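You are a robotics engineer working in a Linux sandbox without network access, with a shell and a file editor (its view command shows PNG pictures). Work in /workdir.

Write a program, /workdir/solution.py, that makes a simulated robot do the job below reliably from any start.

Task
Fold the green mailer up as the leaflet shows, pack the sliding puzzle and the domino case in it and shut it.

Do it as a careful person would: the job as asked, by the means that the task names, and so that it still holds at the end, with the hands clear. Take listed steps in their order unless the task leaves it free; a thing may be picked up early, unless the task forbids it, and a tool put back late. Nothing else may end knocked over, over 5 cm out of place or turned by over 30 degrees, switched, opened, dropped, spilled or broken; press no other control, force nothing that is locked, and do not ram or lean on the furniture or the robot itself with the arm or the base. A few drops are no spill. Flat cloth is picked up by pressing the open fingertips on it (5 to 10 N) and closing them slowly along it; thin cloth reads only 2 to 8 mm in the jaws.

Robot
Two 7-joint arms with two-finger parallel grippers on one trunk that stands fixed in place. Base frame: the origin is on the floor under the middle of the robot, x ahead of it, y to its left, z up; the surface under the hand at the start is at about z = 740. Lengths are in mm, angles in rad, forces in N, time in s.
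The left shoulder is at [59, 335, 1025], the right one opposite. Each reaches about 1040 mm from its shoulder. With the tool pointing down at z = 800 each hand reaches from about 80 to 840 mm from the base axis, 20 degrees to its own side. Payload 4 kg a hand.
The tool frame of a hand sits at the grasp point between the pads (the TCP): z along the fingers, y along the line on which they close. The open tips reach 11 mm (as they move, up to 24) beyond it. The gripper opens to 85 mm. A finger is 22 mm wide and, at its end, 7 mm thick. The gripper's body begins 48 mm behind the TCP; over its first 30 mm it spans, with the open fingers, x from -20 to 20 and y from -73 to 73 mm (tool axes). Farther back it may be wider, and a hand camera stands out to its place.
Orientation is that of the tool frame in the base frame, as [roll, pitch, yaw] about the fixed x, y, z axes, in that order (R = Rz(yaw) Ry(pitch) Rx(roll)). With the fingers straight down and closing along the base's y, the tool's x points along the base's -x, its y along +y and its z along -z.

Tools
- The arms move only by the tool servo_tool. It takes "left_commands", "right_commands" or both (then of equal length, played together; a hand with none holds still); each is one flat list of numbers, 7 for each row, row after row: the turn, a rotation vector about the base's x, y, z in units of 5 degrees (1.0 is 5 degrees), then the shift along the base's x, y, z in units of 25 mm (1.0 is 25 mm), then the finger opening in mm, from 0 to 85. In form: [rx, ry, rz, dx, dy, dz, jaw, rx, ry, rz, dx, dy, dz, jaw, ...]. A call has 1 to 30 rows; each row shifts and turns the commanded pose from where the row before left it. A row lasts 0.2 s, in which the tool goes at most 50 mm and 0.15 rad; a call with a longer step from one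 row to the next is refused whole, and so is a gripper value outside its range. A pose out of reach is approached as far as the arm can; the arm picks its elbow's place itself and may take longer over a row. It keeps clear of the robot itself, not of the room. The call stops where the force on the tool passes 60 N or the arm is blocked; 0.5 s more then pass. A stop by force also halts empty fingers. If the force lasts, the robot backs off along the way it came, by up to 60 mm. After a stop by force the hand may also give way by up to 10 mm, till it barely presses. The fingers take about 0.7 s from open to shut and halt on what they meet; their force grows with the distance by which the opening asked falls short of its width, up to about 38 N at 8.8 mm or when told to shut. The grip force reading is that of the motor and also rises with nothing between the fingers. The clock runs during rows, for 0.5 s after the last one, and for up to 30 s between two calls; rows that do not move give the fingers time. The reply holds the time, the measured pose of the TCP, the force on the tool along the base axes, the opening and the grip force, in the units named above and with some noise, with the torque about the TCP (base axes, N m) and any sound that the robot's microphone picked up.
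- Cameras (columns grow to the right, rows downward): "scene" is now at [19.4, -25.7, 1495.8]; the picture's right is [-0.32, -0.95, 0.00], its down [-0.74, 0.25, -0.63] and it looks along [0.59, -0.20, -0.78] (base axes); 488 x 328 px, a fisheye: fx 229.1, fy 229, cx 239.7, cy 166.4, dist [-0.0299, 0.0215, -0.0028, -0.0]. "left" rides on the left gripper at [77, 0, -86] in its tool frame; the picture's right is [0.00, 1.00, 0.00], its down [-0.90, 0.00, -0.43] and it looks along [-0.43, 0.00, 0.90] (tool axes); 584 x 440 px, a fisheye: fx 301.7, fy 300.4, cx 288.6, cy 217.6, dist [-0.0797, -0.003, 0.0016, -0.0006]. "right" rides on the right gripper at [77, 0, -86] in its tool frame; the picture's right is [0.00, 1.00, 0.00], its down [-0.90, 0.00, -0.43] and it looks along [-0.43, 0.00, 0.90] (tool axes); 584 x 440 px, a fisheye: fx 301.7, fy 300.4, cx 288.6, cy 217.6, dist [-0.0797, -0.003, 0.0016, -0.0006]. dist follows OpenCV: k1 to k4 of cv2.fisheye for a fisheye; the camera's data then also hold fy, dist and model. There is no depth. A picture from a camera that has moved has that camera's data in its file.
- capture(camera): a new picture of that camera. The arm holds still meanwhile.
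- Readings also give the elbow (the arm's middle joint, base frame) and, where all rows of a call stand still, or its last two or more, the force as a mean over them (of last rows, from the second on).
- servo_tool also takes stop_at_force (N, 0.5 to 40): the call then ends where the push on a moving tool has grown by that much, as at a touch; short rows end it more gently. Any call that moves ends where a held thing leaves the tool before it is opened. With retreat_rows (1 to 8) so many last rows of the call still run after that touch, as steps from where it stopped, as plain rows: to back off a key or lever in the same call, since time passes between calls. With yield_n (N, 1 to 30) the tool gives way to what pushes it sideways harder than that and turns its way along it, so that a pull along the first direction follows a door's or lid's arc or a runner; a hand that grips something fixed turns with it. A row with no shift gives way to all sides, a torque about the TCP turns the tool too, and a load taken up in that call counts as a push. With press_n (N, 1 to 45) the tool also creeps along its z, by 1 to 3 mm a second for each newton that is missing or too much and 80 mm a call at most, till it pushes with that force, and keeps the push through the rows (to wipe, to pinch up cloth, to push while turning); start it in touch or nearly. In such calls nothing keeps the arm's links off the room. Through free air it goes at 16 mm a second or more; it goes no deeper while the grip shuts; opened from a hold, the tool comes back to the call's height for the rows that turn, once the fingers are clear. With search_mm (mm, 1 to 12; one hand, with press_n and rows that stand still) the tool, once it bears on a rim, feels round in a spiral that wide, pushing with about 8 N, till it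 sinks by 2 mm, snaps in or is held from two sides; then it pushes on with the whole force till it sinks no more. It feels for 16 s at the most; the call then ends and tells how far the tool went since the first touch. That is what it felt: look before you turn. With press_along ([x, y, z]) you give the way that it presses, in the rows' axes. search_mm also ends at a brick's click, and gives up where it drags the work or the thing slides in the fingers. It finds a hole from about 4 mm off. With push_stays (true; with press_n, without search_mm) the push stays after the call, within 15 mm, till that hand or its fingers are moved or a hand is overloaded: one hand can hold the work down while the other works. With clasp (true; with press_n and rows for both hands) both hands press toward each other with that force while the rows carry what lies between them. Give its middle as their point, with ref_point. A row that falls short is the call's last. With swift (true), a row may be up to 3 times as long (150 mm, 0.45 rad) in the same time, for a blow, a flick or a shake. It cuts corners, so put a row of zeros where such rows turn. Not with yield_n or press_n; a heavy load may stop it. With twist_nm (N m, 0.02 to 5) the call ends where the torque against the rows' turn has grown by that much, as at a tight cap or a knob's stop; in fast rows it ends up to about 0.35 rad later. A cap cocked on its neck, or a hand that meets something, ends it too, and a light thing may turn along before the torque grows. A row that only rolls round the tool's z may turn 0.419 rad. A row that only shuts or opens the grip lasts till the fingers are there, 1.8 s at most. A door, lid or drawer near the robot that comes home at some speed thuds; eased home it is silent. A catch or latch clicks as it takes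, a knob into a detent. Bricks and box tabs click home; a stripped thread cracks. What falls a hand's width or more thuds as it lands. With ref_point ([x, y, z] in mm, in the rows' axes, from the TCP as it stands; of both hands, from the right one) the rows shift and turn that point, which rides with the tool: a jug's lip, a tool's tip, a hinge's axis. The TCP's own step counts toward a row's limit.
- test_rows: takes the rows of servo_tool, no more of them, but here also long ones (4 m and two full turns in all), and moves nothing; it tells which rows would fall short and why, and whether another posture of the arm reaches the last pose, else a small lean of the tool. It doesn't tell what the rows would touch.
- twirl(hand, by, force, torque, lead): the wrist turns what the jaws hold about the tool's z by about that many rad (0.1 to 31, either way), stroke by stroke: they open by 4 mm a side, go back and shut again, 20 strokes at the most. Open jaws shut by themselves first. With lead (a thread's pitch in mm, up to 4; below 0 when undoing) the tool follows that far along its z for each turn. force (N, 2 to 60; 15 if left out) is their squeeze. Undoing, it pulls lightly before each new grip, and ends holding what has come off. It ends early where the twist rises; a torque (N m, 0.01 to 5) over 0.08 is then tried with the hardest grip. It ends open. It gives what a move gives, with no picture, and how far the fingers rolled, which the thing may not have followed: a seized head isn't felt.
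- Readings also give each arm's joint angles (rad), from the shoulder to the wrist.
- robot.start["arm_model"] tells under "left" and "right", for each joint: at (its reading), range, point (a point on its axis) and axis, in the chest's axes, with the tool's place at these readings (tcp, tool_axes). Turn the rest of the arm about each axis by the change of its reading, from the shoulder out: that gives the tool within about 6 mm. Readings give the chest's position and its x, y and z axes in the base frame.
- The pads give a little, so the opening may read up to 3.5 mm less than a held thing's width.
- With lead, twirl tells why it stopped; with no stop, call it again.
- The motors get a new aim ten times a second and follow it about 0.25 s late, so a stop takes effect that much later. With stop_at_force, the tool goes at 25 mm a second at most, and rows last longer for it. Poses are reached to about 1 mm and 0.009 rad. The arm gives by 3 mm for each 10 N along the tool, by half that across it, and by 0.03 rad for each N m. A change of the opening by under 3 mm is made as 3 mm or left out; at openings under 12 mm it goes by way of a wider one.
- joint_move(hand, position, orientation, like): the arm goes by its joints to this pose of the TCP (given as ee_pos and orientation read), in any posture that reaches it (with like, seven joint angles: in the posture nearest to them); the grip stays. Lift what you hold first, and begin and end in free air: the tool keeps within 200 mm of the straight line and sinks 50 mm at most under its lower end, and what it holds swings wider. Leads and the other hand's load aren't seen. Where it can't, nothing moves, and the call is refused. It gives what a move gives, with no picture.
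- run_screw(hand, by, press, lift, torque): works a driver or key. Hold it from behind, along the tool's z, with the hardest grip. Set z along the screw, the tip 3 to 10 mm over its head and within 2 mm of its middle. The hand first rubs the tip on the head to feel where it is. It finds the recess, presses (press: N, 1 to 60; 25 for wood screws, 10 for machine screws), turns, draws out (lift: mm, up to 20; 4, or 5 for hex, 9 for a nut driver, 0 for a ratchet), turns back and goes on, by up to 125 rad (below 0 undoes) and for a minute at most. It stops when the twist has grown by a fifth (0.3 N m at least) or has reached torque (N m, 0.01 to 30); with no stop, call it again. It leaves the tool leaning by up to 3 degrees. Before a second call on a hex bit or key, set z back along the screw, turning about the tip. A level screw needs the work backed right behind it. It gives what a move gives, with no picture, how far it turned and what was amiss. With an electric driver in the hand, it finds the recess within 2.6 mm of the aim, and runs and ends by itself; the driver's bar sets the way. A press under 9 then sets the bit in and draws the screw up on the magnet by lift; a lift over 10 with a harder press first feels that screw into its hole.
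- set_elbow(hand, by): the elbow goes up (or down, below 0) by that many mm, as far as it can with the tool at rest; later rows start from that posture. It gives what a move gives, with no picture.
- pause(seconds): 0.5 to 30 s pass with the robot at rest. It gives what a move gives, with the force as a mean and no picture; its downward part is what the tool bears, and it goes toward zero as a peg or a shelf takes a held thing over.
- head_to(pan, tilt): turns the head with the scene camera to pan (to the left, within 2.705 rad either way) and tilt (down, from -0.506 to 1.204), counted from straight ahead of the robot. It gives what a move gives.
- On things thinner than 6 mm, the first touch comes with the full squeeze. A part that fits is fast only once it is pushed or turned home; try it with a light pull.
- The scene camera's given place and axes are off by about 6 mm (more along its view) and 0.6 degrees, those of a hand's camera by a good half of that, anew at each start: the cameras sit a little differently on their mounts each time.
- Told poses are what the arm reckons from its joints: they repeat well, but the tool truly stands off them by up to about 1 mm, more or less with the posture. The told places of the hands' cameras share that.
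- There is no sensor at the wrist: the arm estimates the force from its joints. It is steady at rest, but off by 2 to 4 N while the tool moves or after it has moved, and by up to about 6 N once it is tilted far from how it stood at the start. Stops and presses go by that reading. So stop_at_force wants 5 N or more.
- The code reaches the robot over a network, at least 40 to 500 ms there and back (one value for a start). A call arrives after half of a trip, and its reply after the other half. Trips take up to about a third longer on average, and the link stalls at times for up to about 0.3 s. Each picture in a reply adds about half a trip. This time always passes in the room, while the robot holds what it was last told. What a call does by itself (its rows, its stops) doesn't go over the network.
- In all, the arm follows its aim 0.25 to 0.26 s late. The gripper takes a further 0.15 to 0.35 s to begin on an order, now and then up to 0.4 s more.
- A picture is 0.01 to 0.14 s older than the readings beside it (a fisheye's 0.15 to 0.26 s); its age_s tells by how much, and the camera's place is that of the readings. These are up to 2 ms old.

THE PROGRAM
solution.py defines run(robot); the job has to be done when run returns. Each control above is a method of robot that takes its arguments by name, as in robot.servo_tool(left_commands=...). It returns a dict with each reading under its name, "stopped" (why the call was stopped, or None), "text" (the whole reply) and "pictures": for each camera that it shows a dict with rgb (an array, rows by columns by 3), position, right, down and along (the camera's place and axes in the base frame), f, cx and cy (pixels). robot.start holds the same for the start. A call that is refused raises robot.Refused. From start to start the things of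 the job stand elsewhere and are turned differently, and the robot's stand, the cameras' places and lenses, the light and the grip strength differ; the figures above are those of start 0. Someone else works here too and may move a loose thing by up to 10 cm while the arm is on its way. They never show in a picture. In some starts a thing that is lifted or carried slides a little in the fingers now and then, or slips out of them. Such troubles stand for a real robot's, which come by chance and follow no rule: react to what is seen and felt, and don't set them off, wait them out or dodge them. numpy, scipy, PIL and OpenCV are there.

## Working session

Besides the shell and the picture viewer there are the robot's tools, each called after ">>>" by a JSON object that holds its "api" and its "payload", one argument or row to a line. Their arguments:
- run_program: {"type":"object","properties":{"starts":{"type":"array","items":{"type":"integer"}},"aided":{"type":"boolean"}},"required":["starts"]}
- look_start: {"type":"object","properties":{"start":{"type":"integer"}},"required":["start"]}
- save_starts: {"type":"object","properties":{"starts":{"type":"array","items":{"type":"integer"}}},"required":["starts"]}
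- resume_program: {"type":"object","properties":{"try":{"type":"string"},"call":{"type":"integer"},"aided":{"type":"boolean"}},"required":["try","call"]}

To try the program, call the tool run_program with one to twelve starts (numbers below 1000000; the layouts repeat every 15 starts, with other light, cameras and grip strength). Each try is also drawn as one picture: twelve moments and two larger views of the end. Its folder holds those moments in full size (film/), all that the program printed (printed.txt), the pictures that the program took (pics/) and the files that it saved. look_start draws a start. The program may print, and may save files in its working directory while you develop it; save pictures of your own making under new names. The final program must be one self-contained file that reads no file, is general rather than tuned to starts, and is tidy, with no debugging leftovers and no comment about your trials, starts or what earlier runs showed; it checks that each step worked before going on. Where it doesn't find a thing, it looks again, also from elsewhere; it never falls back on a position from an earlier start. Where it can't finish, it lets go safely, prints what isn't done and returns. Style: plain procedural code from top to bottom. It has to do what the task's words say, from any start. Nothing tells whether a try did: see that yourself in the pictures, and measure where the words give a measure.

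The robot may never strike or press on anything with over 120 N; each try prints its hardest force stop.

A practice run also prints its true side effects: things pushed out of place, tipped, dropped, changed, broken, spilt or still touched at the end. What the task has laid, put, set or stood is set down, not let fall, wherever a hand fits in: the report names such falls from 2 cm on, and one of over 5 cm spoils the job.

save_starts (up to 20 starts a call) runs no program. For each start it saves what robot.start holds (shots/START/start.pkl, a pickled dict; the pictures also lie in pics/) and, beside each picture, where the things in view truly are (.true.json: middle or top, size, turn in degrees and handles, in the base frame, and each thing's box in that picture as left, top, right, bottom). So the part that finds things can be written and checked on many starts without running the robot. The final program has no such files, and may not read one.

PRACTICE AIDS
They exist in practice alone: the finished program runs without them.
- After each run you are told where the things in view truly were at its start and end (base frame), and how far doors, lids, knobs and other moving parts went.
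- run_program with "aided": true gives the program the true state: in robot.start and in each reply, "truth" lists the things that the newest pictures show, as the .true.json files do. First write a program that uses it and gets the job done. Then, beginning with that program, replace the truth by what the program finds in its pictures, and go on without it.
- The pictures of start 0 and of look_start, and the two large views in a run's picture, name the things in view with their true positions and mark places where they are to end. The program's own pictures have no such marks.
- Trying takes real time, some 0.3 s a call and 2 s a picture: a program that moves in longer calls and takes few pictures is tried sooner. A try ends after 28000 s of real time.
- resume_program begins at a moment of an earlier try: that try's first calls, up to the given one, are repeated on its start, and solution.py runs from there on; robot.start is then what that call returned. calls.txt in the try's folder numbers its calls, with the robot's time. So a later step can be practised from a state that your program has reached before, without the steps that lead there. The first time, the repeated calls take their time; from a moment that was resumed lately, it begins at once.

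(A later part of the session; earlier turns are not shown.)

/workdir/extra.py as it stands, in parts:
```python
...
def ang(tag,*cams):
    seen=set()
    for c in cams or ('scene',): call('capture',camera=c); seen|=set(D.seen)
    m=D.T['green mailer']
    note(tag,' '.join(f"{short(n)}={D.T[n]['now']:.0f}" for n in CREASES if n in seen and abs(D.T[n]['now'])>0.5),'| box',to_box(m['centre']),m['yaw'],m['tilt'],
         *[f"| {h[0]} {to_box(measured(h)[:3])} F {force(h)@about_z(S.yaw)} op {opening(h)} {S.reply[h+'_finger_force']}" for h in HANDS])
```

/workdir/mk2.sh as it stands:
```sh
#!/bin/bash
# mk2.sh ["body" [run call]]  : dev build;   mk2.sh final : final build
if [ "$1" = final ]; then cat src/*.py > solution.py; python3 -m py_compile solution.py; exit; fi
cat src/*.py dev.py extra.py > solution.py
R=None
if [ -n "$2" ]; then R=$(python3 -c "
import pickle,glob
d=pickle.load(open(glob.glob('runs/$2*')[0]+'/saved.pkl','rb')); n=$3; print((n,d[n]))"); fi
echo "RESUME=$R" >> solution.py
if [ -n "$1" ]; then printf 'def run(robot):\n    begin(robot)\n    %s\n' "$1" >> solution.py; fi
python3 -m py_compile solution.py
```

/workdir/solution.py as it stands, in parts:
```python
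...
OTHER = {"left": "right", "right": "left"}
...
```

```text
truly, parts that move: green mailer left front ear turns from 90 (shut) to 0 (open) degrees: -0 at the start, -36.2 to 163.9 on the way, 89.5 at the end; green mailer front wall turns from 90 (shut) to 0 (open) degrees: 0 at the start, 0 to 148.9 on the way, 89.3 at the end; green mailer left outer wall turns from 90 (shut) to 0 (open) degrees: -0 at the start, -0 to 90.4 on the way, 89.6 at the end; green mailer left wall top turns from 90 (shut) to 0 (open) degrees: 0 at the start, -0.4 to 99.2 on the way, 93.5 at the end; green mailer left inner wall turns from 90 (shut) to 0 (open) degrees: 0 at the start, 0 to 102.5 on the way, 85.9 at the end; green mailer left back ear turns from 90 (shut) to 0 (open) degrees: 0 at the start, -27.2 to 157.7 on the way, 89.5 at the end; green mailer back wall turns from 90 (shut) to 0 (open) degrees: -0 at the start, -0 to 146.1 on the way, 91.1 at the end; green mailer right front ear turns from 90 (shut) to 0 (open) degrees: -0 at the start, -36.2 to 164.9 on the way, 89.5 at the end
Trouble: the right hand met nothing to press on
The mailer is folded, packed and shut.

start 4023: the program ran to its end; ended at 989 s after 430 calls; force stops 0; side effects: none; picture: runs/054_start4023/film.png
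truly, at the start (base frame, mm): green mailer middle [529.0, 142.0, 741.0], turned -67.0 degrees; sliding puzzle middle [551.0, -152.0, 754.0], turned 159.0 degrees; green mailer inside top [533.0, 144.0, 743.0], turned -67.0 degrees; domino case middle [506.0, -247.0, 754.0], turned 152.0 degrees; order board middle [527.0, -202.0, 742.0], turned 155.0 degrees; green mailer right inner wall middle [602.0, -32.0, 741.0], turned to 0.0 degrees (shut 90.0, open 0.0); green mailer right front ear middle [493.0, 9.0, 741.0], turned to -0.0 degrees (shut 90.0, open 0.0); green mailer right wall top middle [589.0, -1.0, 741.0], turned to 0.0 degrees (shut 90.0, open 0.0); green mailer left outer wall middle [483.0, 253.0, 741.0], turned to -0.0 degrees (shut 90.0, open 0.0); green mailer left wall top middle [469.0, 285.0, 741.0], turned to 0.0 degrees (shut 90.0, open 0.0); green mailer left inner wall middle [456.0, 317.0, 741.0], turned to 0.0 degrees (shut 90.0, open 0.0); green mailer left front ear middle [409.0, 210.0, 741.0], turned to -0.0 degrees (shut 90.0, open 0.0); green mailer left back ear middle [565.0, 275.0, 741.0], turned to 0.0 degrees (shut 90.0, open 0.0); green mailer right outer wall middle [576.0, 32.0, 741.0], turned to -0.0 degrees (shut 90.0, open 0.0); green mailer front wall middle [450.0, 109.0, 741.0], turned to 0.0 degrees (shut 90.0, open 0.0); green mailer back wall middle [609.0, 176.0, 741.0], turned to -0.0 degrees (shut 90.0, open 0.0)
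truly, at the end (base frame, mm): green mailer middle [574.0, 161.0, 741.0], turned -88.0 degrees; sliding puzzle middle [578.0, 126.0, 752.0], turned -89.0 degrees; green mailer inside top [578.0, 161.0, 743.0], turned -88.0 degrees; domino case middle [574.0, 195.0, 752.0], turned -88.0 degrees; order board middle [524.0, -199.0, 742.0], turned 156.0 degrees; green mailer right wall top middle [576.0, 76.0, 805.0], turned to 85.8 degrees (shut 90.0, open 0.0); green mailer left wall top middle [572.0, 246.0, 804.0], turned to 93.6 degrees (shut 90.0, open 0.0); green mailer right outer wall middle [576.0, 73.0, 773.0], turned to 89.6 degrees (shut 90.0, open 0.0); green mailer left outer wall middle [572.0, 250.0, 773.0], turned to 89.6 degrees (shut 90.0, open 0.0); green mailer right inner wall middle [576.0, 80.0, 774.0], turned to 93.5 degrees (shut 90.0, open 0.0); green mailer left inner wall middle [572.0, 242.0, 773.0], turned to 85.7 degrees (shut 90.0, open 0.0); green mailer left lid wing middle [573.0, 236.0, 779.0], turned to 95.0 degrees (shut 90.0, open 0.0); green mailer right lid wing middle [577.0, 86.0, 779.0], turned to 95.5 degrees (shut 90.0, open 0.0); green mailer lid middle [574.0, 161.0, 802.0], turned to 91.3 degrees (shut 90.0, open 0.0); green mailer back wall middle [628.0, 163.0, 773.0], turned to 91.1 degrees (shut 90.0, open 0.0); green mailer tuck flap middle [522.0, 160.0, 772.0], turned to 88.3 degrees (shut 90.0, open 0.0)
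truly, parts that move: green mailer right inner wall turns from 90 (shut) to 0 (open) degrees: 0 at the start, -0.1 to 123.6 on the way, 93.5 at the end; green mailer right front ear turns from 90 (shut) to 0 (open) degrees: -0 at the start, -27.9 to 163.9 on the way, 89.5 at the end; green mailer right wall top turns from 90 (shut) to 0 (open) degrees: 0 at the start, -0.1 to 87.3 on the way, 85.8 at the end; green mailer left outer wall turns from 90 (shut) to 0 (open) degrees: -0 at the start, -0 to 90.4 on the way, 89.6 at the end; green mailer left wall top turns from 90 (shut) to 0 (open) degrees: 0 at the start, -0.2 to 98.3 on the way, 93.6 at the end; green mailer left inner wall turns from 90 (shut) to 0 (open) degrees: 0 at the start, 0 to 99.9 on the way, 85.7 at the end; green mailer left front ear turns from 90 (shut) to 0 (open) degrees: -0 at the start, -27.9 to 163.1 on the way, 89.5 at the end; green mailer left back ear turns from 90 (shut) to 0 (open) degrees: 0 at the start, -27.6 to 159.7 on the way, 89.5 at the end
The mailer is folded, packed and shut.

start 5029: the program ran to its end; ended at 1100 s after 408 calls; force stops 0; side effects: none; picture: runs/054_start5029/film.png
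truly, at the start (base frame, mm): green mailer middle [556.0, 120.0, 741.0], turned -83.0 degrees; sliding puzzle middle [480.0, -189.0, 754.0], turned -114.0 degrees; green mailer inside top [560.0, 121.0, 743.0], turned -83.0 degrees; domino case middle [573.0, -239.0, 754.0], turned -121.0 degrees; green mailer left front ear middle [459.0, 218.0, 741.0], turned to -0.0 degrees (shut 90.0, open 0.0); order board middle [529.0, -215.0, 742.0], turned -118.0 degrees; green mailer front wall middle [471.0, 110.0, 741.0], turned to 0.0 degrees (shut 90.0, open 0.0); green mailer left outer wall middle [541.0, 239.0, 741.0], turned to -0.0 degrees (shut 90.0, open 0.0); green mailer left wall top middle [537.0, 274.0, 741.0], turned to 0.0 degrees (shut 90.0, open 0.0); green mailer left inner wall middle [533.0, 308.0, 741.0], turned to 0.0 degrees (shut 90.0, open 0.0); green mailer right front ear middle [486.0, 2.0, 741.0], turned to -0.0 degrees (shut 90.0, open 0.0); green mailer left back ear middle [627.0, 239.0, 741.0], turned to 0.0 degrees (shut 90.0, open 0.0); green mailer back wall middle [642.0, 131.0, 741.0], turned to -0.0 degrees (shut 90.0, open 0.0); green mailer right inner wall middle [580.0, -68.0, 741.0], turned to 0.0 degrees (shut 90.0, open 0.0); green mailer right outer wall middle [571.0, 1.0, 741.0], turned to -0.0 degrees (shut 90.0, open 0.0); green mailer right wall top middle [575.0, -34.0, 741.0], turned to 0.0 degrees (shut 90.0, open 0.0)
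truly, at the end (base frame, mm): green mailer middle [576.0, 162.0, 741.0], turned -89.0 degrees; sliding puzzle middle [579.0, 127.0, 752.0], turned -90.0 degrees; green mailer inside top [580.0, 162.0, 743.0], turned -89.0 degrees; domino case middle [578.0, 197.0, 752.0], turned -88.0 degrees; order board middle [529.0, -214.0, 742.0], turned -118.0 degrees; green mailer left wall top middle [575.0, 247.0, 804.0], turned to 93.1 degrees (shut 90.0, open 0.0); green mailer right wall top middle [576.0, 77.0, 804.0], turned to 93.3 degrees (shut 90.0, open 0.0); green mailer left outer wall middle [575.0, 250.0, 773.0], turned to 89.6 degrees (shut 90.0, open 0.0); green mailer right outer wall middle [576.0, 73.0, 773.0], turned to 89.6 degrees (shut 90.0, open 0.0); green mailer left inner wall middle [575.0, 243.0, 773.0], turned to 86.2 degrees (shut 90.0, open 0.0); green mailer right inner wall middle [576.0, 80.0, 773.0], turned to 86.0 degrees (shut 90.0, open 0.0); green mailer right lid wing middle [577.0, 87.0, 780.0], turned to 95.4 degrees (shut 90.0, open 0.0); green mailer left lid wing middle [576.0, 236.0, 780.0], turned to 96.1 degrees (shut 90.0, open 0.0); green mailer lid middle [576.0, 162.0, 803.0], turned to 90.9 degrees (shut 90.0, open 0.0); green mailer back wall middle [630.0, 162.0, 773.0], turned to 91.1 degrees (shut 90.0, open 0.0); green mailer tuck flap middle [524.0, 161.0, 773.0], turned to 88.7 degrees (shut 90.0, open 0.0)
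truly, parts that move: green mailer left front ear turns from 90 (shut) to 0 (open) degrees: -0 at the start, -26.2 to 163.4 on the way, 89.5 at the end; green mailer front wall turns from 90 (shut) to 0 (open) degrees: 0 at the start, 0 to 145.8 on the way, 89.3 at the end; green mailer left outer wall turns from 90 (shut) to 0 (open) degrees: -0 at the start, -0 to 90.4 on the way, 89.6 at the end; green mailer left wall top turns from 90 (shut) to 0 (open) degrees: 0 at the start, -0.5 to 99 on the way, 93.1 at the end; green mailer left inner wall turns from 90 (shut) to 0 (open) degrees: 0 at the start, 0 to 100.1 on the way, 86.2 at the end; green mailer right front ear turns from 90 (shut) to 0 (open) degrees: -0 at the start, -26.2 to 163.8 on the way, 90 at the end; green mailer left back ear turns from 90 (shut) to 0 (open) degrees: 0 at the start, -27.7 to 159 on the way, 89.5 at the end; green mailer back wall turns from 90 (shut) to 0 (open) degrees: -0 at the start, -0 to 146.3 on the way, 91.1 at the end
The mailer is folded, packed and shut.

start 6035: the program ran to its end; ended at 1119 s after 417 calls; force stops 0; side effects: none; picture: runs/054_start6035/film.png
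truly, at the start (base frame, mm): green mailer middle [559.0, 70.0, 741.0], turned -116.0 degrees; sliding puzzle middle [611.0, -271.0, 754.0], turned 89.0 degrees; green mailer inside top [563.0, 68.0, 743.0], turned -116.0 degrees; domino case middle [506.0, -262.0, 754.0], turned 82.0 degrees; order board middle [556.0, -266.0, 742.0], turned 85.0 degrees; green mailer front wall middle [482.0, 107.0, 741.0], turned to 0.0 degrees (shut 90.0, open 0.0); green mailer left front ear middle [531.0, 205.0, 741.0], turned to -0.0 degrees (shut 90.0, open 0.0); green mailer left outer wall middle [612.0, 178.0, 741.0], turned to -0.0 degrees (shut 90.0, open 0.0); green mailer left wall top middle [627.0, 209.0, 741.0], turned to 0.0 degrees (shut 90.0, open 0.0); green mailer back wall middle [637.0, 32.0, 741.0], turned to -0.0 degrees (shut 90.0, open 0.0); green mailer right front ear middle [436.0, 9.0, 741.0], turned to -0.0 degrees (shut 90.0, open 0.0); green mailer left back ear middle [683.0, 131.0, 741.0], turned to 0.0 degrees (shut 90.0, open 0.0); green mailer right outer wall middle [507.0, -38.0, 741.0], turned to -0.0 degrees (shut 90.0, open 0.0); green mailer left inner wall middle [642.0, 240.0, 741.0], turned to 0.0 degrees (shut 90.0, open 0.0); green mailer right wall top middle [492.0, -69.0, 741.0], turned to 0.0 degrees (shut 90.0, open 0.0); green mailer right back ear middle [588.0, -65.0, 741.0], turned to 0.0 degrees (shut 90.0, open 0.0)
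truly, at the end (base frame, mm): green mailer middle [573.0, 160.0, 741.0], turned -88.0 degrees; sliding puzzle middle [578.0, 125.0, 752.0], turned 92.0 degrees; green mailer inside top [577.0, 160.0, 743.0], turned -88.0 degrees; domino case middle [576.0, 194.0, 752.0], turned 93.0 degrees; order board middle [556.0, -265.0, 742.0], turned 86.0 degrees; green mailer left wall top middle [570.0, 245.0, 804.0], turned to 92.8 degrees (shut 90.0, open 0.0); green mailer right wall top middle [575.0, 75.0, 804.0], turned to 93.0 degrees (shut 90.0, open 0.0); green mailer left outer wall middle [570.0, 248.0, 773.0], turned to 89.6 degrees (shut 90.0, open 0.0); green mailer right outer wall middle [575.0, 71.0, 773.0], turned to 89.6 degrees (shut 90.0, open 0.0); green mailer left inner wall middle [570.0, 241.0, 773.0], turned to 86.5 degrees (shut 90.0, open 0.0); green mailer right inner wall middle [575.0, 78.0, 773.0], turned to 86.4 degrees (shut 90.0, open 0.0); green mailer left lid wing middle [571.0, 234.0, 779.0], turned to 95.6 degrees (shut 90.0, open 0.0); green mailer right lid wing middle [576.0, 85.0, 779.0], turned to 95.5 degrees (shut 90.0, open 0.0); green mailer lid middle [573.0, 160.0, 802.0], turned to 91.3 degrees (shut 90.0, open 0.0); green mailer back wall middle [626.0, 161.0, 773.0], turned to 91.1 degrees (shut 90.0, open 0.0); green mailer tuck flap middle [521.0, 158.0, 772.0], turned to 88.3 degrees (shut 90.0, open 0.0)
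truly, parts that move: green mailer front wall turns from 90 (shut) to 0 (open) degrees: 0 at the start, 0 to 145 on the way, 89.3 at the end; green mailer left front ear turns from 90 (shut) to 0 (open) degrees: -0 at the start, -24 to 161.8 on the way, 89.5 at the end; green mailer left outer wall turns from 90 (shut) to 0 (open) degrees: -0 at the start, -0 to 90.4 on the way, 89.6 at the end; green mailer left wall top turns from 90 (shut) to 0 (open) degrees: 0 at the start, -0.4 to 99 on the way, 92.8 at the end; green mailer back wall turns from 90 (shut) to 0 (open) degrees: -0 at the start, -0 to 146.9 on the way, 91.1 at the end; green mailer right front ear turns from 90 (shut) to 0 (open) degrees: -0 at the start, -24 to 163.8 on the way, 89.5 at the end; green mailer left back ear turns from 90 (shut) to 0 (open) degrees: 0 at the start, -27.9 to 160 on the way, 89.5 at the end; green mailer right outer wall turns from 90 (shut) to 0 (open) degrees: -0 at the start, -0 to 90.5 on the way, 89.6 at the end
The mailer is folded, packed and shut.

start 7041: the program ran to its end; ended at 978 s after 412 calls; force stops 0; side effects: none; picture: runs/054_start7041/film.png
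truly, at the start (base frame, mm): green mailer middle [618.0, 194.0, 741.0], turned -84.0 degrees; sliding puzzle middle [571.0, -150.0, 754.0], turned -158.0 degrees; green mailer inside top [622.0, 195.0, 743.0], turned -84.0 degrees; domino case middle [604.0, -250.0, 754.0], turned -165.0 degrees; green mailer left front ear middle [523.0, 294.0, 741.0], turned to -0.0 degrees (shut 90.0, open 0.0); green mailer front wall middle [533.0, 186.0, 741.0], turned to 0.0 degrees (shut 90.0, open 0.0); green mailer left outer wall middle [606.0, 314.0, 741.0], turned to -0.0 degrees (shut 90.0, open 0.0); green mailer left wall top middle [603.0, 348.0, 741.0], turned to 0.0 degrees (shut 90.0, open 0.0); green mailer left inner wall middle [600.0, 382.0, 741.0], turned to 0.0 degrees (shut 90.0, open 0.0); order board middle [589.0, -202.0, 742.0], turned -162.0 degrees; green mailer right front ear middle [544.0, 77.0, 741.0], turned to -0.0 degrees (shut 90.0, open 0.0); green mailer left back ear middle [692.0, 311.0, 741.0], turned to 0.0 degrees (shut 90.0, open 0.0); green mailer right inner wall middle [636.0, 6.0, 741.0], turned to 0.0 degrees (shut 90.0, open 0.0); green mailer back wall middle [704.0, 202.0, 741.0], turned to -0.0 degrees (shut 90.0, open 0.0); green mailer right wall top middle [633.0, 40.0, 741.0], turned to 0.0 degrees (shut 90.0, open 0.0); green mailer right outer wall middle [630.0, 75.0, 741.0], turned to -0.0 degrees (shut 90.0, open 0.0)
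truly, at the end (base frame, mm): green mailer middle [572.0, 159.0, 741.0], turned -90.0 degrees; sliding puzzle middle [579.0, 124.0, 752.0], turned -89.0 degrees; green mailer inside top [576.0, 159.0, 743.0], turned -90.0 degrees; domino case middle [577.0, 193.0, 752.0], turned -89.0 degrees; order board middle [588.0, -202.0, 742.0], turned -161.0 degrees; green mailer right wall top middle [572.0, 74.0, 804.0], turned to 93.6 degrees (shut 90.0, open 0.0); green mailer left wall top middle [571.0, 244.0, 804.0], turned to 93.7 degrees (shut 90.0, open 0.0); green mailer right outer wall middle [572.0, 70.0, 773.0], turned to 89.6 degrees (shut 90.0, open 0.0); green mailer left outer wall middle [571.0, 247.0, 773.0], turned to 89.6 degrees (shut 90.0, open 0.0); green mailer right inner wall middle [572.0, 77.0, 773.0], turned to 85.7 degrees (shut 90.0, open 0.0); green mailer right lid wing middle [573.0, 84.0, 779.0], turned to 94.6 degrees (shut 90.0, open 0.0); green mailer left inner wall middle [571.0, 240.0, 773.0], turned to 85.6 degrees (shut 90.0, open 0.0); green mailer left lid wing middle [572.0, 234.0, 779.0], turned to 95.0 degrees (shut 90.0, open 0.0); green mailer lid middle [572.0, 159.0, 802.0], turned to 91.3 degrees (shut 90.0, open 0.0); green mailer back wall middle [626.0, 159.0, 773.0], turned to 91.1 degrees (shut 90.0, open 0.0); green mailer tuck flap middle [520.0, 158.0, 772.0], turned to 88.3 degrees (shut 90.0, open 0.0)
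truly, parts that move: green mailer left front ear turns from 90 (shut) to 0 (open) degrees: -0 at the start, -24.2 to 163.4 on the way, 89.5 at the end; green mailer front wall turns from 90 (shut) to 0 (open) degrees: 0 at the start, 0 to 145.1 on the way, 89.3 at the end; green mailer left outer wall turns from 90 (shut) to 0 (open) degrees: -0 at the start, -0 to 90.4 on the way, 89.6 at the end; green mailer left wall top turns from 90 (shut) to 0 (open) degrees: 0 at the start, -0.4 to 99 on the way, 93.7 at the end; green mailer left inner wall turns from 90 (shut) to 0 (open) degrees: 0 at the start, 0 to 100.5 on the way, 85.6 at the end; green mailer right front ear turns from 90 (shut) to 0 (open) degrees: -0 at the start, -24.2 to 163.7 on the way, 89.5 at the end; green mailer left back ear turns from 90 (shut) to 0 (open) degrees: 0 at the start, -27.9 to 158.3 on the way, 89.5 at the end; green mailer right inner wall turns from 90 (shut) to 0 (open) degrees: 0 at the start, -0.1 to 109.2 on the way, 85.7 at the end
The mailer is folded, packed and shut.

start 8047: the program ran to its end; ended at 1021 s after 419 calls; force stops 0; side effects: none; picture: runs/054_start8047/film.png
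truly, at the start (base frame, mm): green mailer middle [541.0, 113.0, 741.0], turned -112.0 degrees; sliding puzzle middle [622.0, -147.0, 754.0], turned 113.0 degrees; green mailer inside top [545.0, 111.0, 743.0], turned -112.0 degrees; domino case middle [523.0, -181.0, 754.0], turned 106.0 degrees; green mailer left front ear middle [503.0, 245.0, 741.0], turned to -0.0 degrees (shut 90.0, open 0.0); green mailer front wall middle [462.0, 145.0, 741.0], turned to 0.0 degrees (shut 90.0, open 0.0); green mailer left outer wall middle [586.0, 224.0, 741.0], turned to -0.0 degrees (shut 90.0, open 0.0); green mailer left wall top middle [599.0, 257.0, 741.0], turned to 0.0 degrees (shut 90.0, open 0.0); green mailer left inner wall middle [611.0, 288.0, 741.0], turned to 0.0 degrees (shut 90.0, open 0.0); green mailer left back ear middle [660.0, 183.0, 741.0], turned to 0.0 degrees (shut 90.0, open 0.0); green mailer back wall middle [621.0, 81.0, 741.0], turned to -0.0 degrees (shut 90.0, open 0.0); green mailer right front ear middle [422.0, 43.0, 741.0], turned to -0.0 degrees (shut 90.0, open 0.0); green mailer right outer wall middle [497.0, 1.0, 741.0], turned to -0.0 degrees (shut 90.0, open 0.0); green mailer right inner wall middle [471.0, -63.0, 741.0], turned to 0.0 degrees (shut 90.0, open 0.0); green mailer right wall top middle [484.0, -31.0, 741.0], turned to 0.0 degrees (shut 90.0, open 0.0); green mailer right back ear middle [579.0, -20.0, 741.0], turned to 0.0 degrees (shut 90.0, open 0.0)
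truly, at the end (base frame, mm): green mailer middle [574.0, 159.0, 741.0], turned -90.0 degrees; sliding puzzle middle [579.0, 123.0, 752.0], turned 90.0 degrees; green mailer inside top [578.0, 159.0, 743.0], turned -90.0 degrees; domino case middle [576.0, 193.0, 752.0], turned 93.0 degrees; order board middle [570.0, -164.0, 742.0], turned 109.0 degrees; green mailer right wall top middle [574.0, 74.0, 804.0], turned to 92.9 degrees (shut 90.0, open 0.0); green mailer left wall top middle [573.0, 244.0, 804.0], turned to 93.5 degrees (shut 90.0, open 0.0); green mailer right outer wall middle [574.0, 71.0, 773.0], turned to 89.6 degrees (shut 90.0, open 0.0); green mailer left outer wall middle [573.0, 248.0, 773.0], turned to 89.6 degrees (shut 90.0, open 0.0); green mailer right inner wall middle [574.0, 78.0, 773.0], turned to 86.5 degrees (shut 90.0, open 0.0); green mailer right lid wing middle [575.0, 84.0, 779.0], turned to 94.8 degrees (shut 90.0, open 0.0); green mailer left inner wall middle [573.0, 240.0, 773.0], turned to 85.8 degrees (shut 90.0, open 0.0); green mailer left lid wing middle [574.0, 234.0, 779.0], turned to 95.2 degrees (shut 90.0, open 0.0); green mailer lid middle [574.0, 159.0, 802.0], turned to 91.3 degrees (shut 90.0, open 0.0); green mailer back wall middle [628.0, 159.0, 773.0], turned to 91.1 degrees (shut 90.0, open 0.0); green mailer tuck flap middle [522.0, 159.0, 772.0], turned to 88.3 degrees (shut 90.0, open 0.0)
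truly, parts that move: green mailer left front ear turns from 90 (shut) to 0 (open) degrees: -0 at the start, -30.2 to 160.3 on the way, 89.5 at the end; green mailer front wall turns from 90 (shut) to 0 (open) degrees: 0 at the start, 0 to 147.5 on the way, 89.2 at the end; green mailer left outer wall turns from 90 (shut) to 0 (open) degrees: -0 at the start, -0 to 90.3 on the way, 89.6 at the end; green mailer left wall top turns from 90 (shut) to 0 (open) degrees: 0 at the start, -0.5 to 98.7 on the way, 93.5 at the end; green mailer left inner wall turns from 90 (shut) to 0 (open) degrees: 0 at the start, 0 to 99.8 on the way, 85.8 at the end; green mailer left back ear turns from 90 (shut) to 0 (open) degrees: 0 at the start, -27.9 to 161.4 on the way, 89.5 at the end; green mailer back wall turns from 90 (shut) to 0 (open) degrees: -0 at the start, -0 to 146.8 on the way, 91.1 at the end; green mailer right front ear turns from 90 (shut) to 0 (open) degrees: -0 at the start, -30.2 to 166.6 on the way, 89.5 at the end
The mailer is folded, packed and shut.

start 9053: the program ran to its end; ended at 1044 s after 410 calls; force stops 0; side effects: none; picture: runs/054_start9053/film.png
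truly, at the start (base frame, mm): green mailer middle [595.0, 26.0, 741.0], turned -83.0 degrees; sliding puzzle middle [648.0, -266.0, 754.0], turned 168.0 degrees; green mailer inside top [599.0, 27.0, 743.0], turned -83.0 degrees; domino case middle [620.0, -367.0, 754.0], turned 161.0 degrees; green mailer left front ear middle [498.0, 124.0, 741.0], turned to -0.0 degrees (shut 90.0, open 0.0); green mailer left wall top middle [577.0, 180.0, 741.0], turned to 0.0 degrees (shut 90.0, open 0.0); green mailer left outer wall middle [581.0, 146.0, 741.0], turned to -0.0 degrees (shut 90.0, open 0.0); green mailer left inner wall middle [572.0, 214.0, 741.0], turned to 0.0 degrees (shut 90.0, open 0.0); green mailer front wall middle [510.0, 16.0, 741.0], turned to 0.0 degrees (shut 90.0, open 0.0); order board middle [633.0, -319.0, 742.0], turned 164.0 degrees; green mailer left back ear middle [666.0, 145.0, 741.0], turned to 0.0 degrees (shut 90.0, open 0.0); green mailer back wall middle [681.0, 37.0, 741.0], turned to -0.0 degrees (shut 90.0, open 0.0); green mailer left lid wing middle [753.0, 146.0, 741.0], turned to 0.0 degrees (shut 90.0, open 0.0); green mailer right inner wall middle [618.0, -161.0, 741.0], turned to 0.0 degrees (shut 90.0, open 0.0); green mailer right front ear middle [524.0, -92.0, 741.0], turned to -0.0 degrees (shut 90.0, open 0.0); green mailer right wall top middle [614.0, -127.0, 741.0], turned to 0.0 degrees (shut 90.0, open 0.0)
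truly, at the end (base frame, mm): green mailer middle [575.0, 160.0, 741.0], turned -90.0 degrees; sliding puzzle middle [580.0, 126.0, 752.0], turned -90.0 degrees; green mailer inside top [579.0, 160.0, 743.0], turned -90.0 degrees; domino case middle [580.0, 195.0, 752.0], turned -89.0 degrees; green mailer right wall top middle [576.0, 74.0, 804.0], turned to 93.4 degrees (shut 90.0, open 0.0); green mailer left wall top middle [575.0, 245.0, 804.0], turned to 93.6 degrees (shut 90.0, open 0.0); green mailer right outer wall middle [576.0, 71.0, 773.0], turned to 89.6 degrees (shut 90.0, open 0.0); green mailer left outer wall middle [575.0, 248.0, 773.0], turned to 89.6 degrees (shut 90.0, open 0.0); green mailer right inner wall middle [576.0, 78.0, 773.0], turned to 85.9 degrees (shut 90.0, open 0.0); green mailer right lid wing middle [577.0, 85.0, 779.0], turned to 94.9 degrees (shut 90.0, open 0.0); green mailer left inner wall middle [575.0, 241.0, 773.0], turned to 85.7 degrees (shut 90.0, open 0.0); green mailer left lid wing middle [576.0, 234.0, 779.0], turned to 95.2 degrees (shut 90.0, open 0.0); order board middle [628.0, -319.0, 742.0], turned 166.0 degrees; green mailer lid middle [576.0, 160.0, 802.0], turned to 91.3 degrees (shut 90.0, open 0.0); green mailer back wall middle [629.0, 160.0, 773.0], turned to 91.1 degrees (shut 90.0, open 0.0); green mailer tuck flap middle [523.0, 159.0, 772.0], turned to 88.3 degrees (shut 90.0, open 0.0)
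truly, parts that move: green mailer left front ear turns from 90 (shut) to 0 (open) degrees: -0 at the start, -23.6 to 162.8 on the way, 89.5 at the end; green mailer left wall top turns from 90 (shut) to 0 (open) degrees: 0 at the start, -0.4 to 98.9 on the way, 93.6 at the end; green mailer left outer wall turns from 90 (shut) to 0 (open) degrees: -0 at the start, -0 to 90.4 on the way, 89.6 at the end; green mailer left inner wall turns from 90 (shut) to 0 (open) degrees: 0 at the start, 0 to 107 on the way, 85.7 at the end; green mailer front wall turns from 90 (shut) to 0 (open) degrees: 0 at the start, 0 to 144.9 on the way, 89.3 at the end; green mailer left back ear turns from 90 (shut) to 0 (open) degrees: 0 at the start, -27.9 to 160 on the way, 89.5 at the end; green mailer back wall turns from 90 (shut) to 0 (open) degrees: -0 at the start, -0 to 146.7 on the way, 91.1 at the end; green mailer left lid wing turns from 90 (shut) to 0 (open) degrees: 0 at the start, 0 to 165.3 on the way, 95.2 at the end
The mailer is folded, packed and shut.

start 10059: the program ran to its end; ended at 929 s after 413 calls; force stops 0; side effects: none; picture: runs/054_start10059/film.png
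truly, at the start (base frame, mm): green mailer middle [612.0, 146.0, 741.0], turned -85.0 degrees; sliding puzzle middle [639.0, -201.0, 754.0], turned -71.0 degrees; green mailer inside top [616.0, 146.0, 743.0], turned -85.0 degrees; domino case middle [740.0, -174.0, 754.0], turned -78.0 degrees; green mailer front wall middle [527.0, 138.0, 741.0], turned to -0.0 degrees (shut 90.0, open 0.0); green mailer left front ear middle [519.0, 247.0, 741.0], turned to -0.0 degrees (shut 90.0, open 0.0); green mailer left outer wall middle [602.0, 265.0, 741.0], turned to -0.0 degrees (shut 90.0, open 0.0); green mailer left wall top middle [599.0, 300.0, 741.0], turned to 0.0 degrees (shut 90.0, open 0.0); green mailer right front ear middle [537.0, 30.0, 741.0], turned to -0.0 degrees (shut 90.0, open 0.0); green mailer left inner wall middle [596.0, 334.0, 741.0], turned to 0.0 degrees (shut 90.0, open 0.0); green mailer back wall middle [698.0, 153.0, 741.0], turned to -0.0 degrees (shut 90.0, open 0.0); green mailer left back ear middle [687.0, 262.0, 741.0], turned to 0.0 degrees (shut 90.0, open 0.0); green mailer right outer wall middle [623.0, 26.0, 741.0], turned to -0.0 degrees (shut 90.0, open 0.0); order board middle [692.0, -187.0, 742.0], turned -75.0 degrees; green mailer right wall top middle [626.0, -9.0, 741.0], turned to 0.0 degrees (shut 90.0, open 0.0); green mailer right inner wall middle [629.0, -43.0, 741.0], turned to 0.0 degrees (shut 90.0, open 0.0)
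truly, at the end (base frame, mm): green mailer middle [576.0, 161.0, 741.0], turned -87.0 degrees; sliding puzzle middle [580.0, 128.0, 752.0], turned -87.0 degrees; green mailer inside top [580.0, 162.0, 743.0], turned -87.0 degrees; domino case middle [577.0, 197.0, 752.0], turned -86.0 degrees; order board middle [692.0, -182.0, 742.0], turned -76.0 degrees; green mailer right wall top middle [580.0, 76.0, 804.0], turned to 93.6 degrees (shut 90.0, open 0.0); green mailer left wall top middle [572.0, 247.0, 804.0], turned to 93.3 degrees (shut 90.0, open 0.0); green mailer right outer wall middle [580.0, 73.0, 773.0], turned to 89.6 degrees (shut 90.0, open 0.0); green mailer left outer wall middle [572.0, 250.0, 773.0], turned to 89.6 degrees (shut 90.0, open 0.0); green mailer right inner wall middle [580.0, 80.0, 773.0], turned to 85.8 degrees (shut 90.0, open 0.0); green mailer right lid wing middle [581.0, 86.0, 779.0], turned to 94.7 degrees (shut 90.0, open 0.0); green mailer left inner wall middle [572.0, 243.0, 773.0], turned to 86.0 degrees (shut 90.0, open 0.0); green mailer left lid wing middle [574.0, 236.0, 779.0], turned to 95.5 degrees (shut 90.0, open 0.0); green mailer lid middle [576.0, 161.0, 802.0], turned to 91.3 degrees (shut 90.0, open 0.0); green mailer back wall middle [630.0, 164.0, 773.0], turned to 91.1 degrees (shut 90.0, open 0.0); green mailer tuck flap middle [524.0, 159.0, 772.0], turned to 88.3 degrees (shut 90.0, open 0.0)
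truly, parts that move: green mailer front wall turns from 90 (shut) to 0 (open) degrees: -0 at the start, -0 to 143.2 on the way, 89.3 at the end; green mailer left front ear turns from 90 (shut) to 0 (open) degrees: -0 at the start, -19.1 to 165.5 on the way, 89.5 at the end; green mailer left outer wall turns from 90 (shut) to 0 (open) degrees: -0 at the start, -0 to 90.4 on the way, 89.6 at the end; green mailer left wall top turns from 90 (shut) to 0 (open) degrees: 0 at the start, -0.4 to 99.2 on the way, 93.3 at the end; green mailer right front ear turns from 90 (shut) to 0 (open) degrees: -0 at the start, -19.1 to 164.1 on the way, 89.5 at the end; green mailer left inner wall turns from 90 (shut) to 0 (open) degrees: 0 at the start, 0 to 109.8 on the way, 86 at the end; green mailer back wall turns from 90 (shut) to 0 (open) degrees: -0 at the start, -0 to 146.3 on the way, 91.1 at the end; green mailer left back ear turns from 90 (shut) to 0 (open) degrees: 0 at the start, -27.8 to 159 on the way, 89.5 at the end
The mailer is folded, packed and shut.
```

View /workdir/runs/054_start4023/film.png

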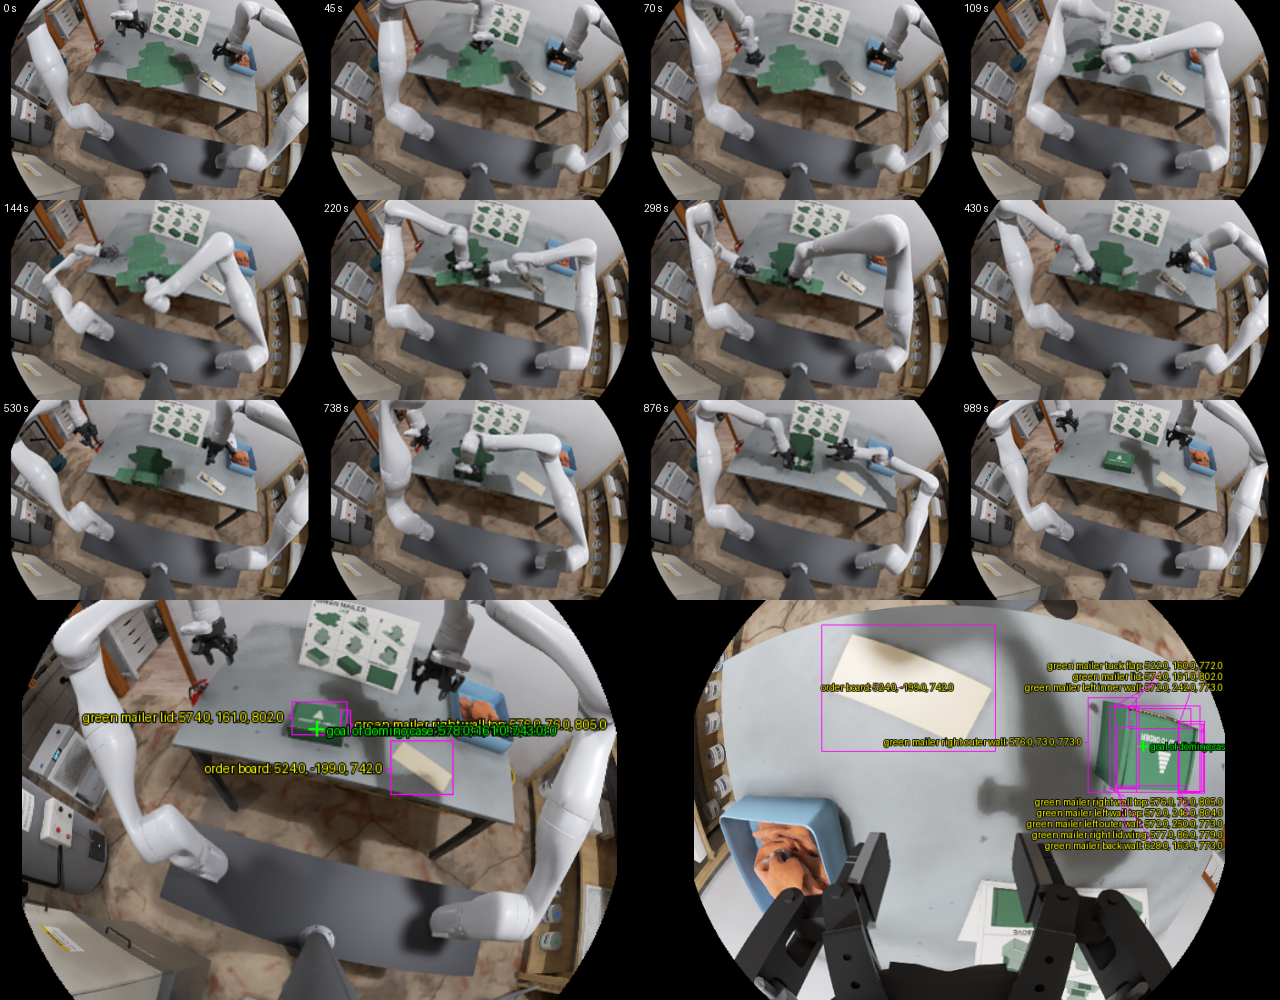

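```bash
cd /workdir; ls runs/054_start4023; sed -n 1,4p runs/054_start4023/calls.txt | cut -c1-250; for r in runs/054*; do echo "$r clicks: $(grep -o -i click $r/calls.txt | wc -l) left-the-tool: $(grep -c 'left the tool' $r/calls.txt) thud: $(grep -c -i thud $r/calls.txt) captures: $(grep -c capture $r/calls.txt)"; done
```

```text
calls.txt
film
film.png
pics
printed.txt
solution.py
1 1.4 s servo_tool
2 2.5 s joint_move
3 3.3 s joint_move
4 4.1 s servo_tool
runs/054_start1005 clicks: 0 left-the-tool: 0 thud: 0 captures: 49
runs/054_start10059 clicks: 0 left-the-tool: 0 thud: 0 captures: 48
runs/054_start2011 clicks: 0 left-the-tool: 0 thud: 0 captures: 48
runs/054_start3017 clicks: 0 left-the-tool: 0 thud: 0 captures: 50
runs/054_start4023 clicks: 0 left-the-tool: 0 thud: 0 captures: 49
runs/054_start5029 clicks: 0 left-the-tool: 0 thud: 0 captures: 48
runs/054_start6035 clicks: 0 left-the-tool: 0 thud: 0 captures: 49
runs/054_start7041 clicks: 0 left-the-tool: 0 thud: 0 captures: 48
runs/054_start8047 clicks: 0 left-the-tool: 0 thud: 0 captures: 49
runs/054_start9053 clicks: 0 left-the-tool: 0 thud: 0 captures: 48
```

```bash
cd /workdir && for r in runs/05[0-3]*; do echo -n "$(basename $r):$(grep 'heard' $r/notes.txt | grep -o click | wc -l) "; done; echo; for r in runs/054*; do echo "$(basename $r) $(ls $r/pics/*.png | sed -E 's/.*_(.)[a-z]*\.png/\1/' | tr -d '\n')"; done; ls runs/054_start3017/pics/*.png | tail -9 | xargs -n1 basename | tr '\n' ' '; sed -n '365,405p' runs/054_start3017/calls.txt | awk '{printf "%s:%s:%s ",$1,$2,substr($4,1,3)}'
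```

```text
050_start0:0 050_start1:4 050_start13:4 050_start9:4 051_start0:4 051_start12:4 051_start14:0 051_start2:4 051_start3:4 051_start5:0 051_start6:4 051_start7:4 052_start20:4 052_start21:4 052_start22:4 052_start23:4 052_start25:4 052_start26:4 052_start29:4 052_start42:4 053_start31:4 053_start34:4 053_start39:4 053_start43:4 
054_start1005 lrsllllrrrrrllllllllrlllrrrlllrrlrrrrrrrlrrrrlllrrrr
054_start10059 lrsllllrrrrrlllllllrlllrrrlllrrlrrrrrrrlrrrrlllrrrr
054_start2011 lrsllllrrrrrlllllllrlllrrrlllrrlrrrrrrrlrrrrlllrrrr
054_start3017 lrsllllrrrrrlllllllrlllrrrlllrrlrrrrrrrlrrrrlllrrlrrr
054_start4023 lrsllllrrrrrlllllllrlllrrrrlllrrlrrrrrrrlrrrrlllrrrr
054_start5029 lrsllllrrrrrlllllllrlllrrrlllrrlrrrrrrrlrrrrlllrrrr
054_start6035 lrsllllrrrrrllllllllrlllrrrlllrrlrrrrrrrlrrrrlllrrrr
054_start7041 lrsllllrrrrrlllllllrlllrrrlllrrlrrrrrrrlrrrrlllrrrr
054_start8047 lrsllllrrrrrllllllllrlllrrrlllrrlrrrrrrrlrrrrlllrrrr
054_start9053 lrsllllrrrrrlllllllrlllrrrlllrrlrrrrrrrlrrrrlllrrrr
385_left.png 399_left.png 405_left.png 422_right.png 425_right.png 445_left.png 448_right.png 464_right.png 475_right.png 365:1002.2:pau 366:1003.8:ser 367:1006.1:ser 368:1008.2:ser 369:1010.0:ser 370:1013.3:ser 371:1028.0:joi 372:1031.5:ser 373:1032.0:cap 374:1034.0:ser 375:1039.2:joi 376:1039.7:cap 377:1042.7:ser 378:1045.1:joi 379:1048.2:ser 380:1049.3:ser 381:1050.9:ser 382:1052.4:ser 383:1053.9:ser 384:1055.7:ser 385:1057.4:ser 386:1058.5:ser 387:1060.3:ser 388:1062.0:ser 389:1064.6:ser 390:1066.1:ser 391:1071.4:joi 392:1073.7:ser 393:1078.2:joi 394:1080.6:ser 395:1081.1:cap 396:1085.3:ser 397:1091.4:joi 398:1091.8:cap 399:1093.9:ser 400:1099.4:joi 401:1102.5:ser 402:1103.8:ser 403:1105.3:ser 404:1106.9:ser 405:1108.2:ser 
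```

```bash
cd /workdir && ls runs/054_start4023/pics/*.png | xargs -n1 basename | sed -n 22,30p | tr '\n' ' '; grep -n capture runs/054_start4023/calls.txt | sed -n 19,27p | tr '\n' ' '; python3 - <<'EOF'
import cv2,glob,numpy as np
a=sorted(glob.glob('/workdir/runs/054_start4023/pics/*.png'))[24:27]
b=sorted(glob.glob('/workdir/runs/054_start3017/pics/*.png'))
b=[b[-6],b[-4],b[-1]]
ims=[]
for f in a+b:
    im=cv2.imread(f); cv2.putText(im,f.split('start')[1].replace('/pics',''),(5,20),0,0.7,(0,255,255),2); ims.append(im)
cv2.imwrite('/workdir/v/m.png',np.vstack([np.hstack(ims[:3]),np.hstack(ims[3:])]))
EOF
```

```text
170_left.png 179_left.png 200_right.png 235_right.png 257_right.png 277_right.png 292_left.png 313_left.png 326_left.png 139:139 314.6 s capture 147:147 343.0 s capture 166:166 383.2 s capture 198:198 459.5 s capture 219:219 494.5 s capture 237:237 544.6 s capture 251:251 578.9 s capture 271:271 627.3 s capture 283:283 643.2 s capture 
```

View /workdir/v/m.png

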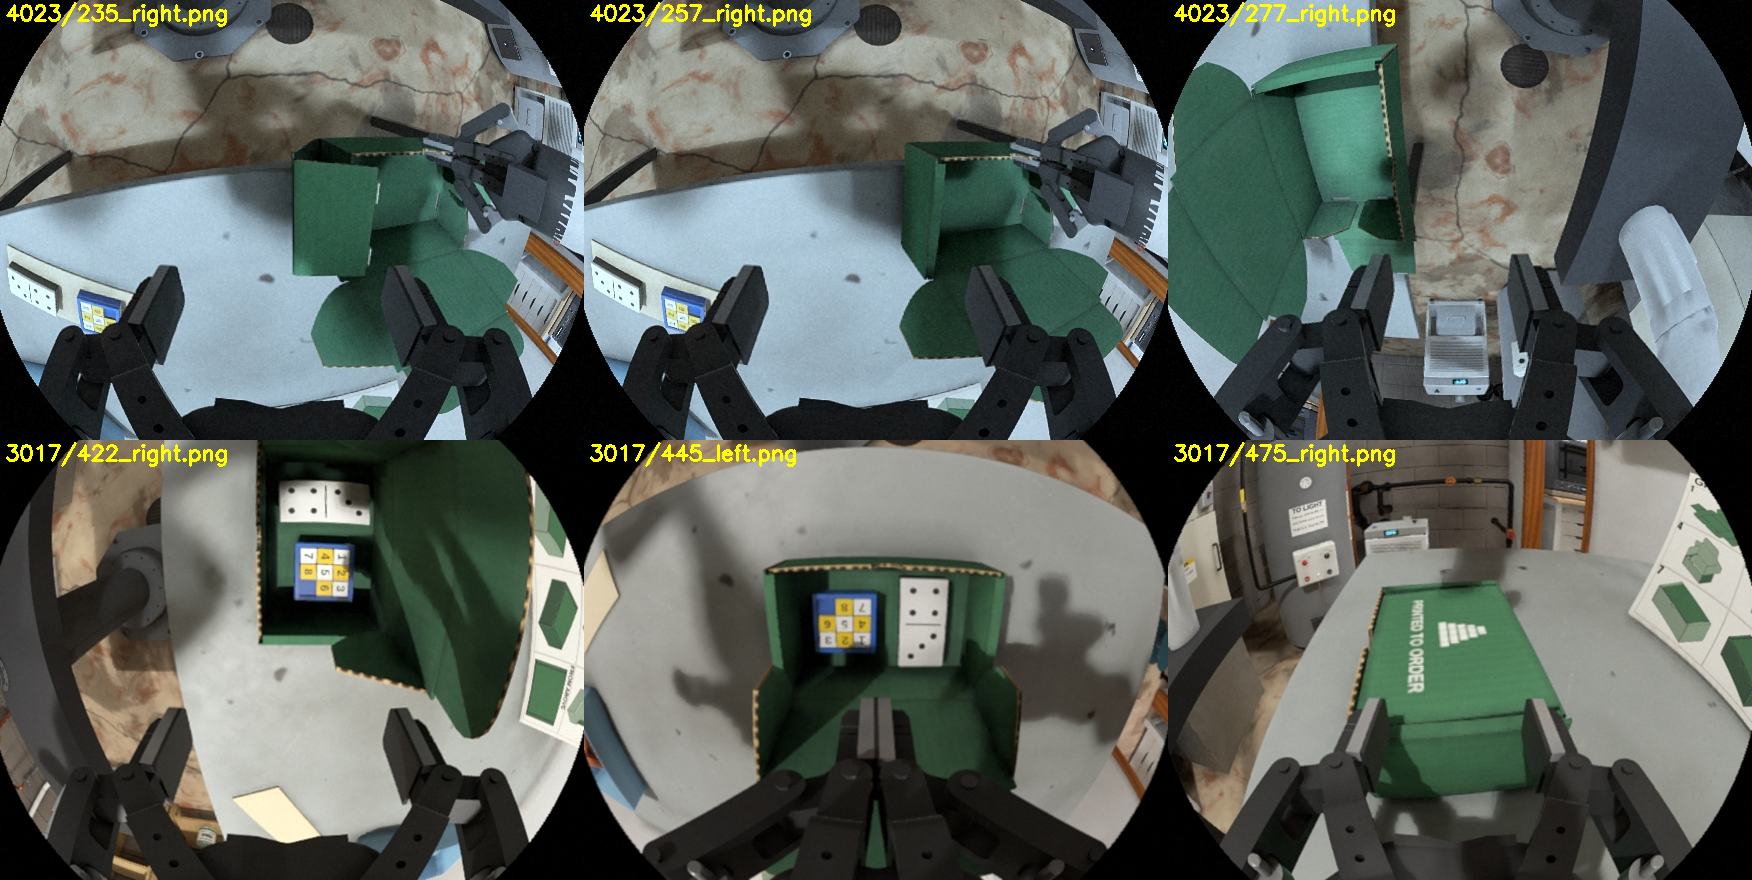

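```bash
cd /workdir && cp extra0.py extra.py && cat >> extra.py <<'EOF'
_bear=bear_down
def bear_down(hand,push,unloaded,sink=99):
    if push==44: ang('before palm',OTHER[hand],hand)
    _bear(hand,push,unloaded,sink)
    if push==44: ang('after palm',OTHER[hand],hand)
EOF
./mk2.sh "steps(0)"
```

```text
(no output)
```

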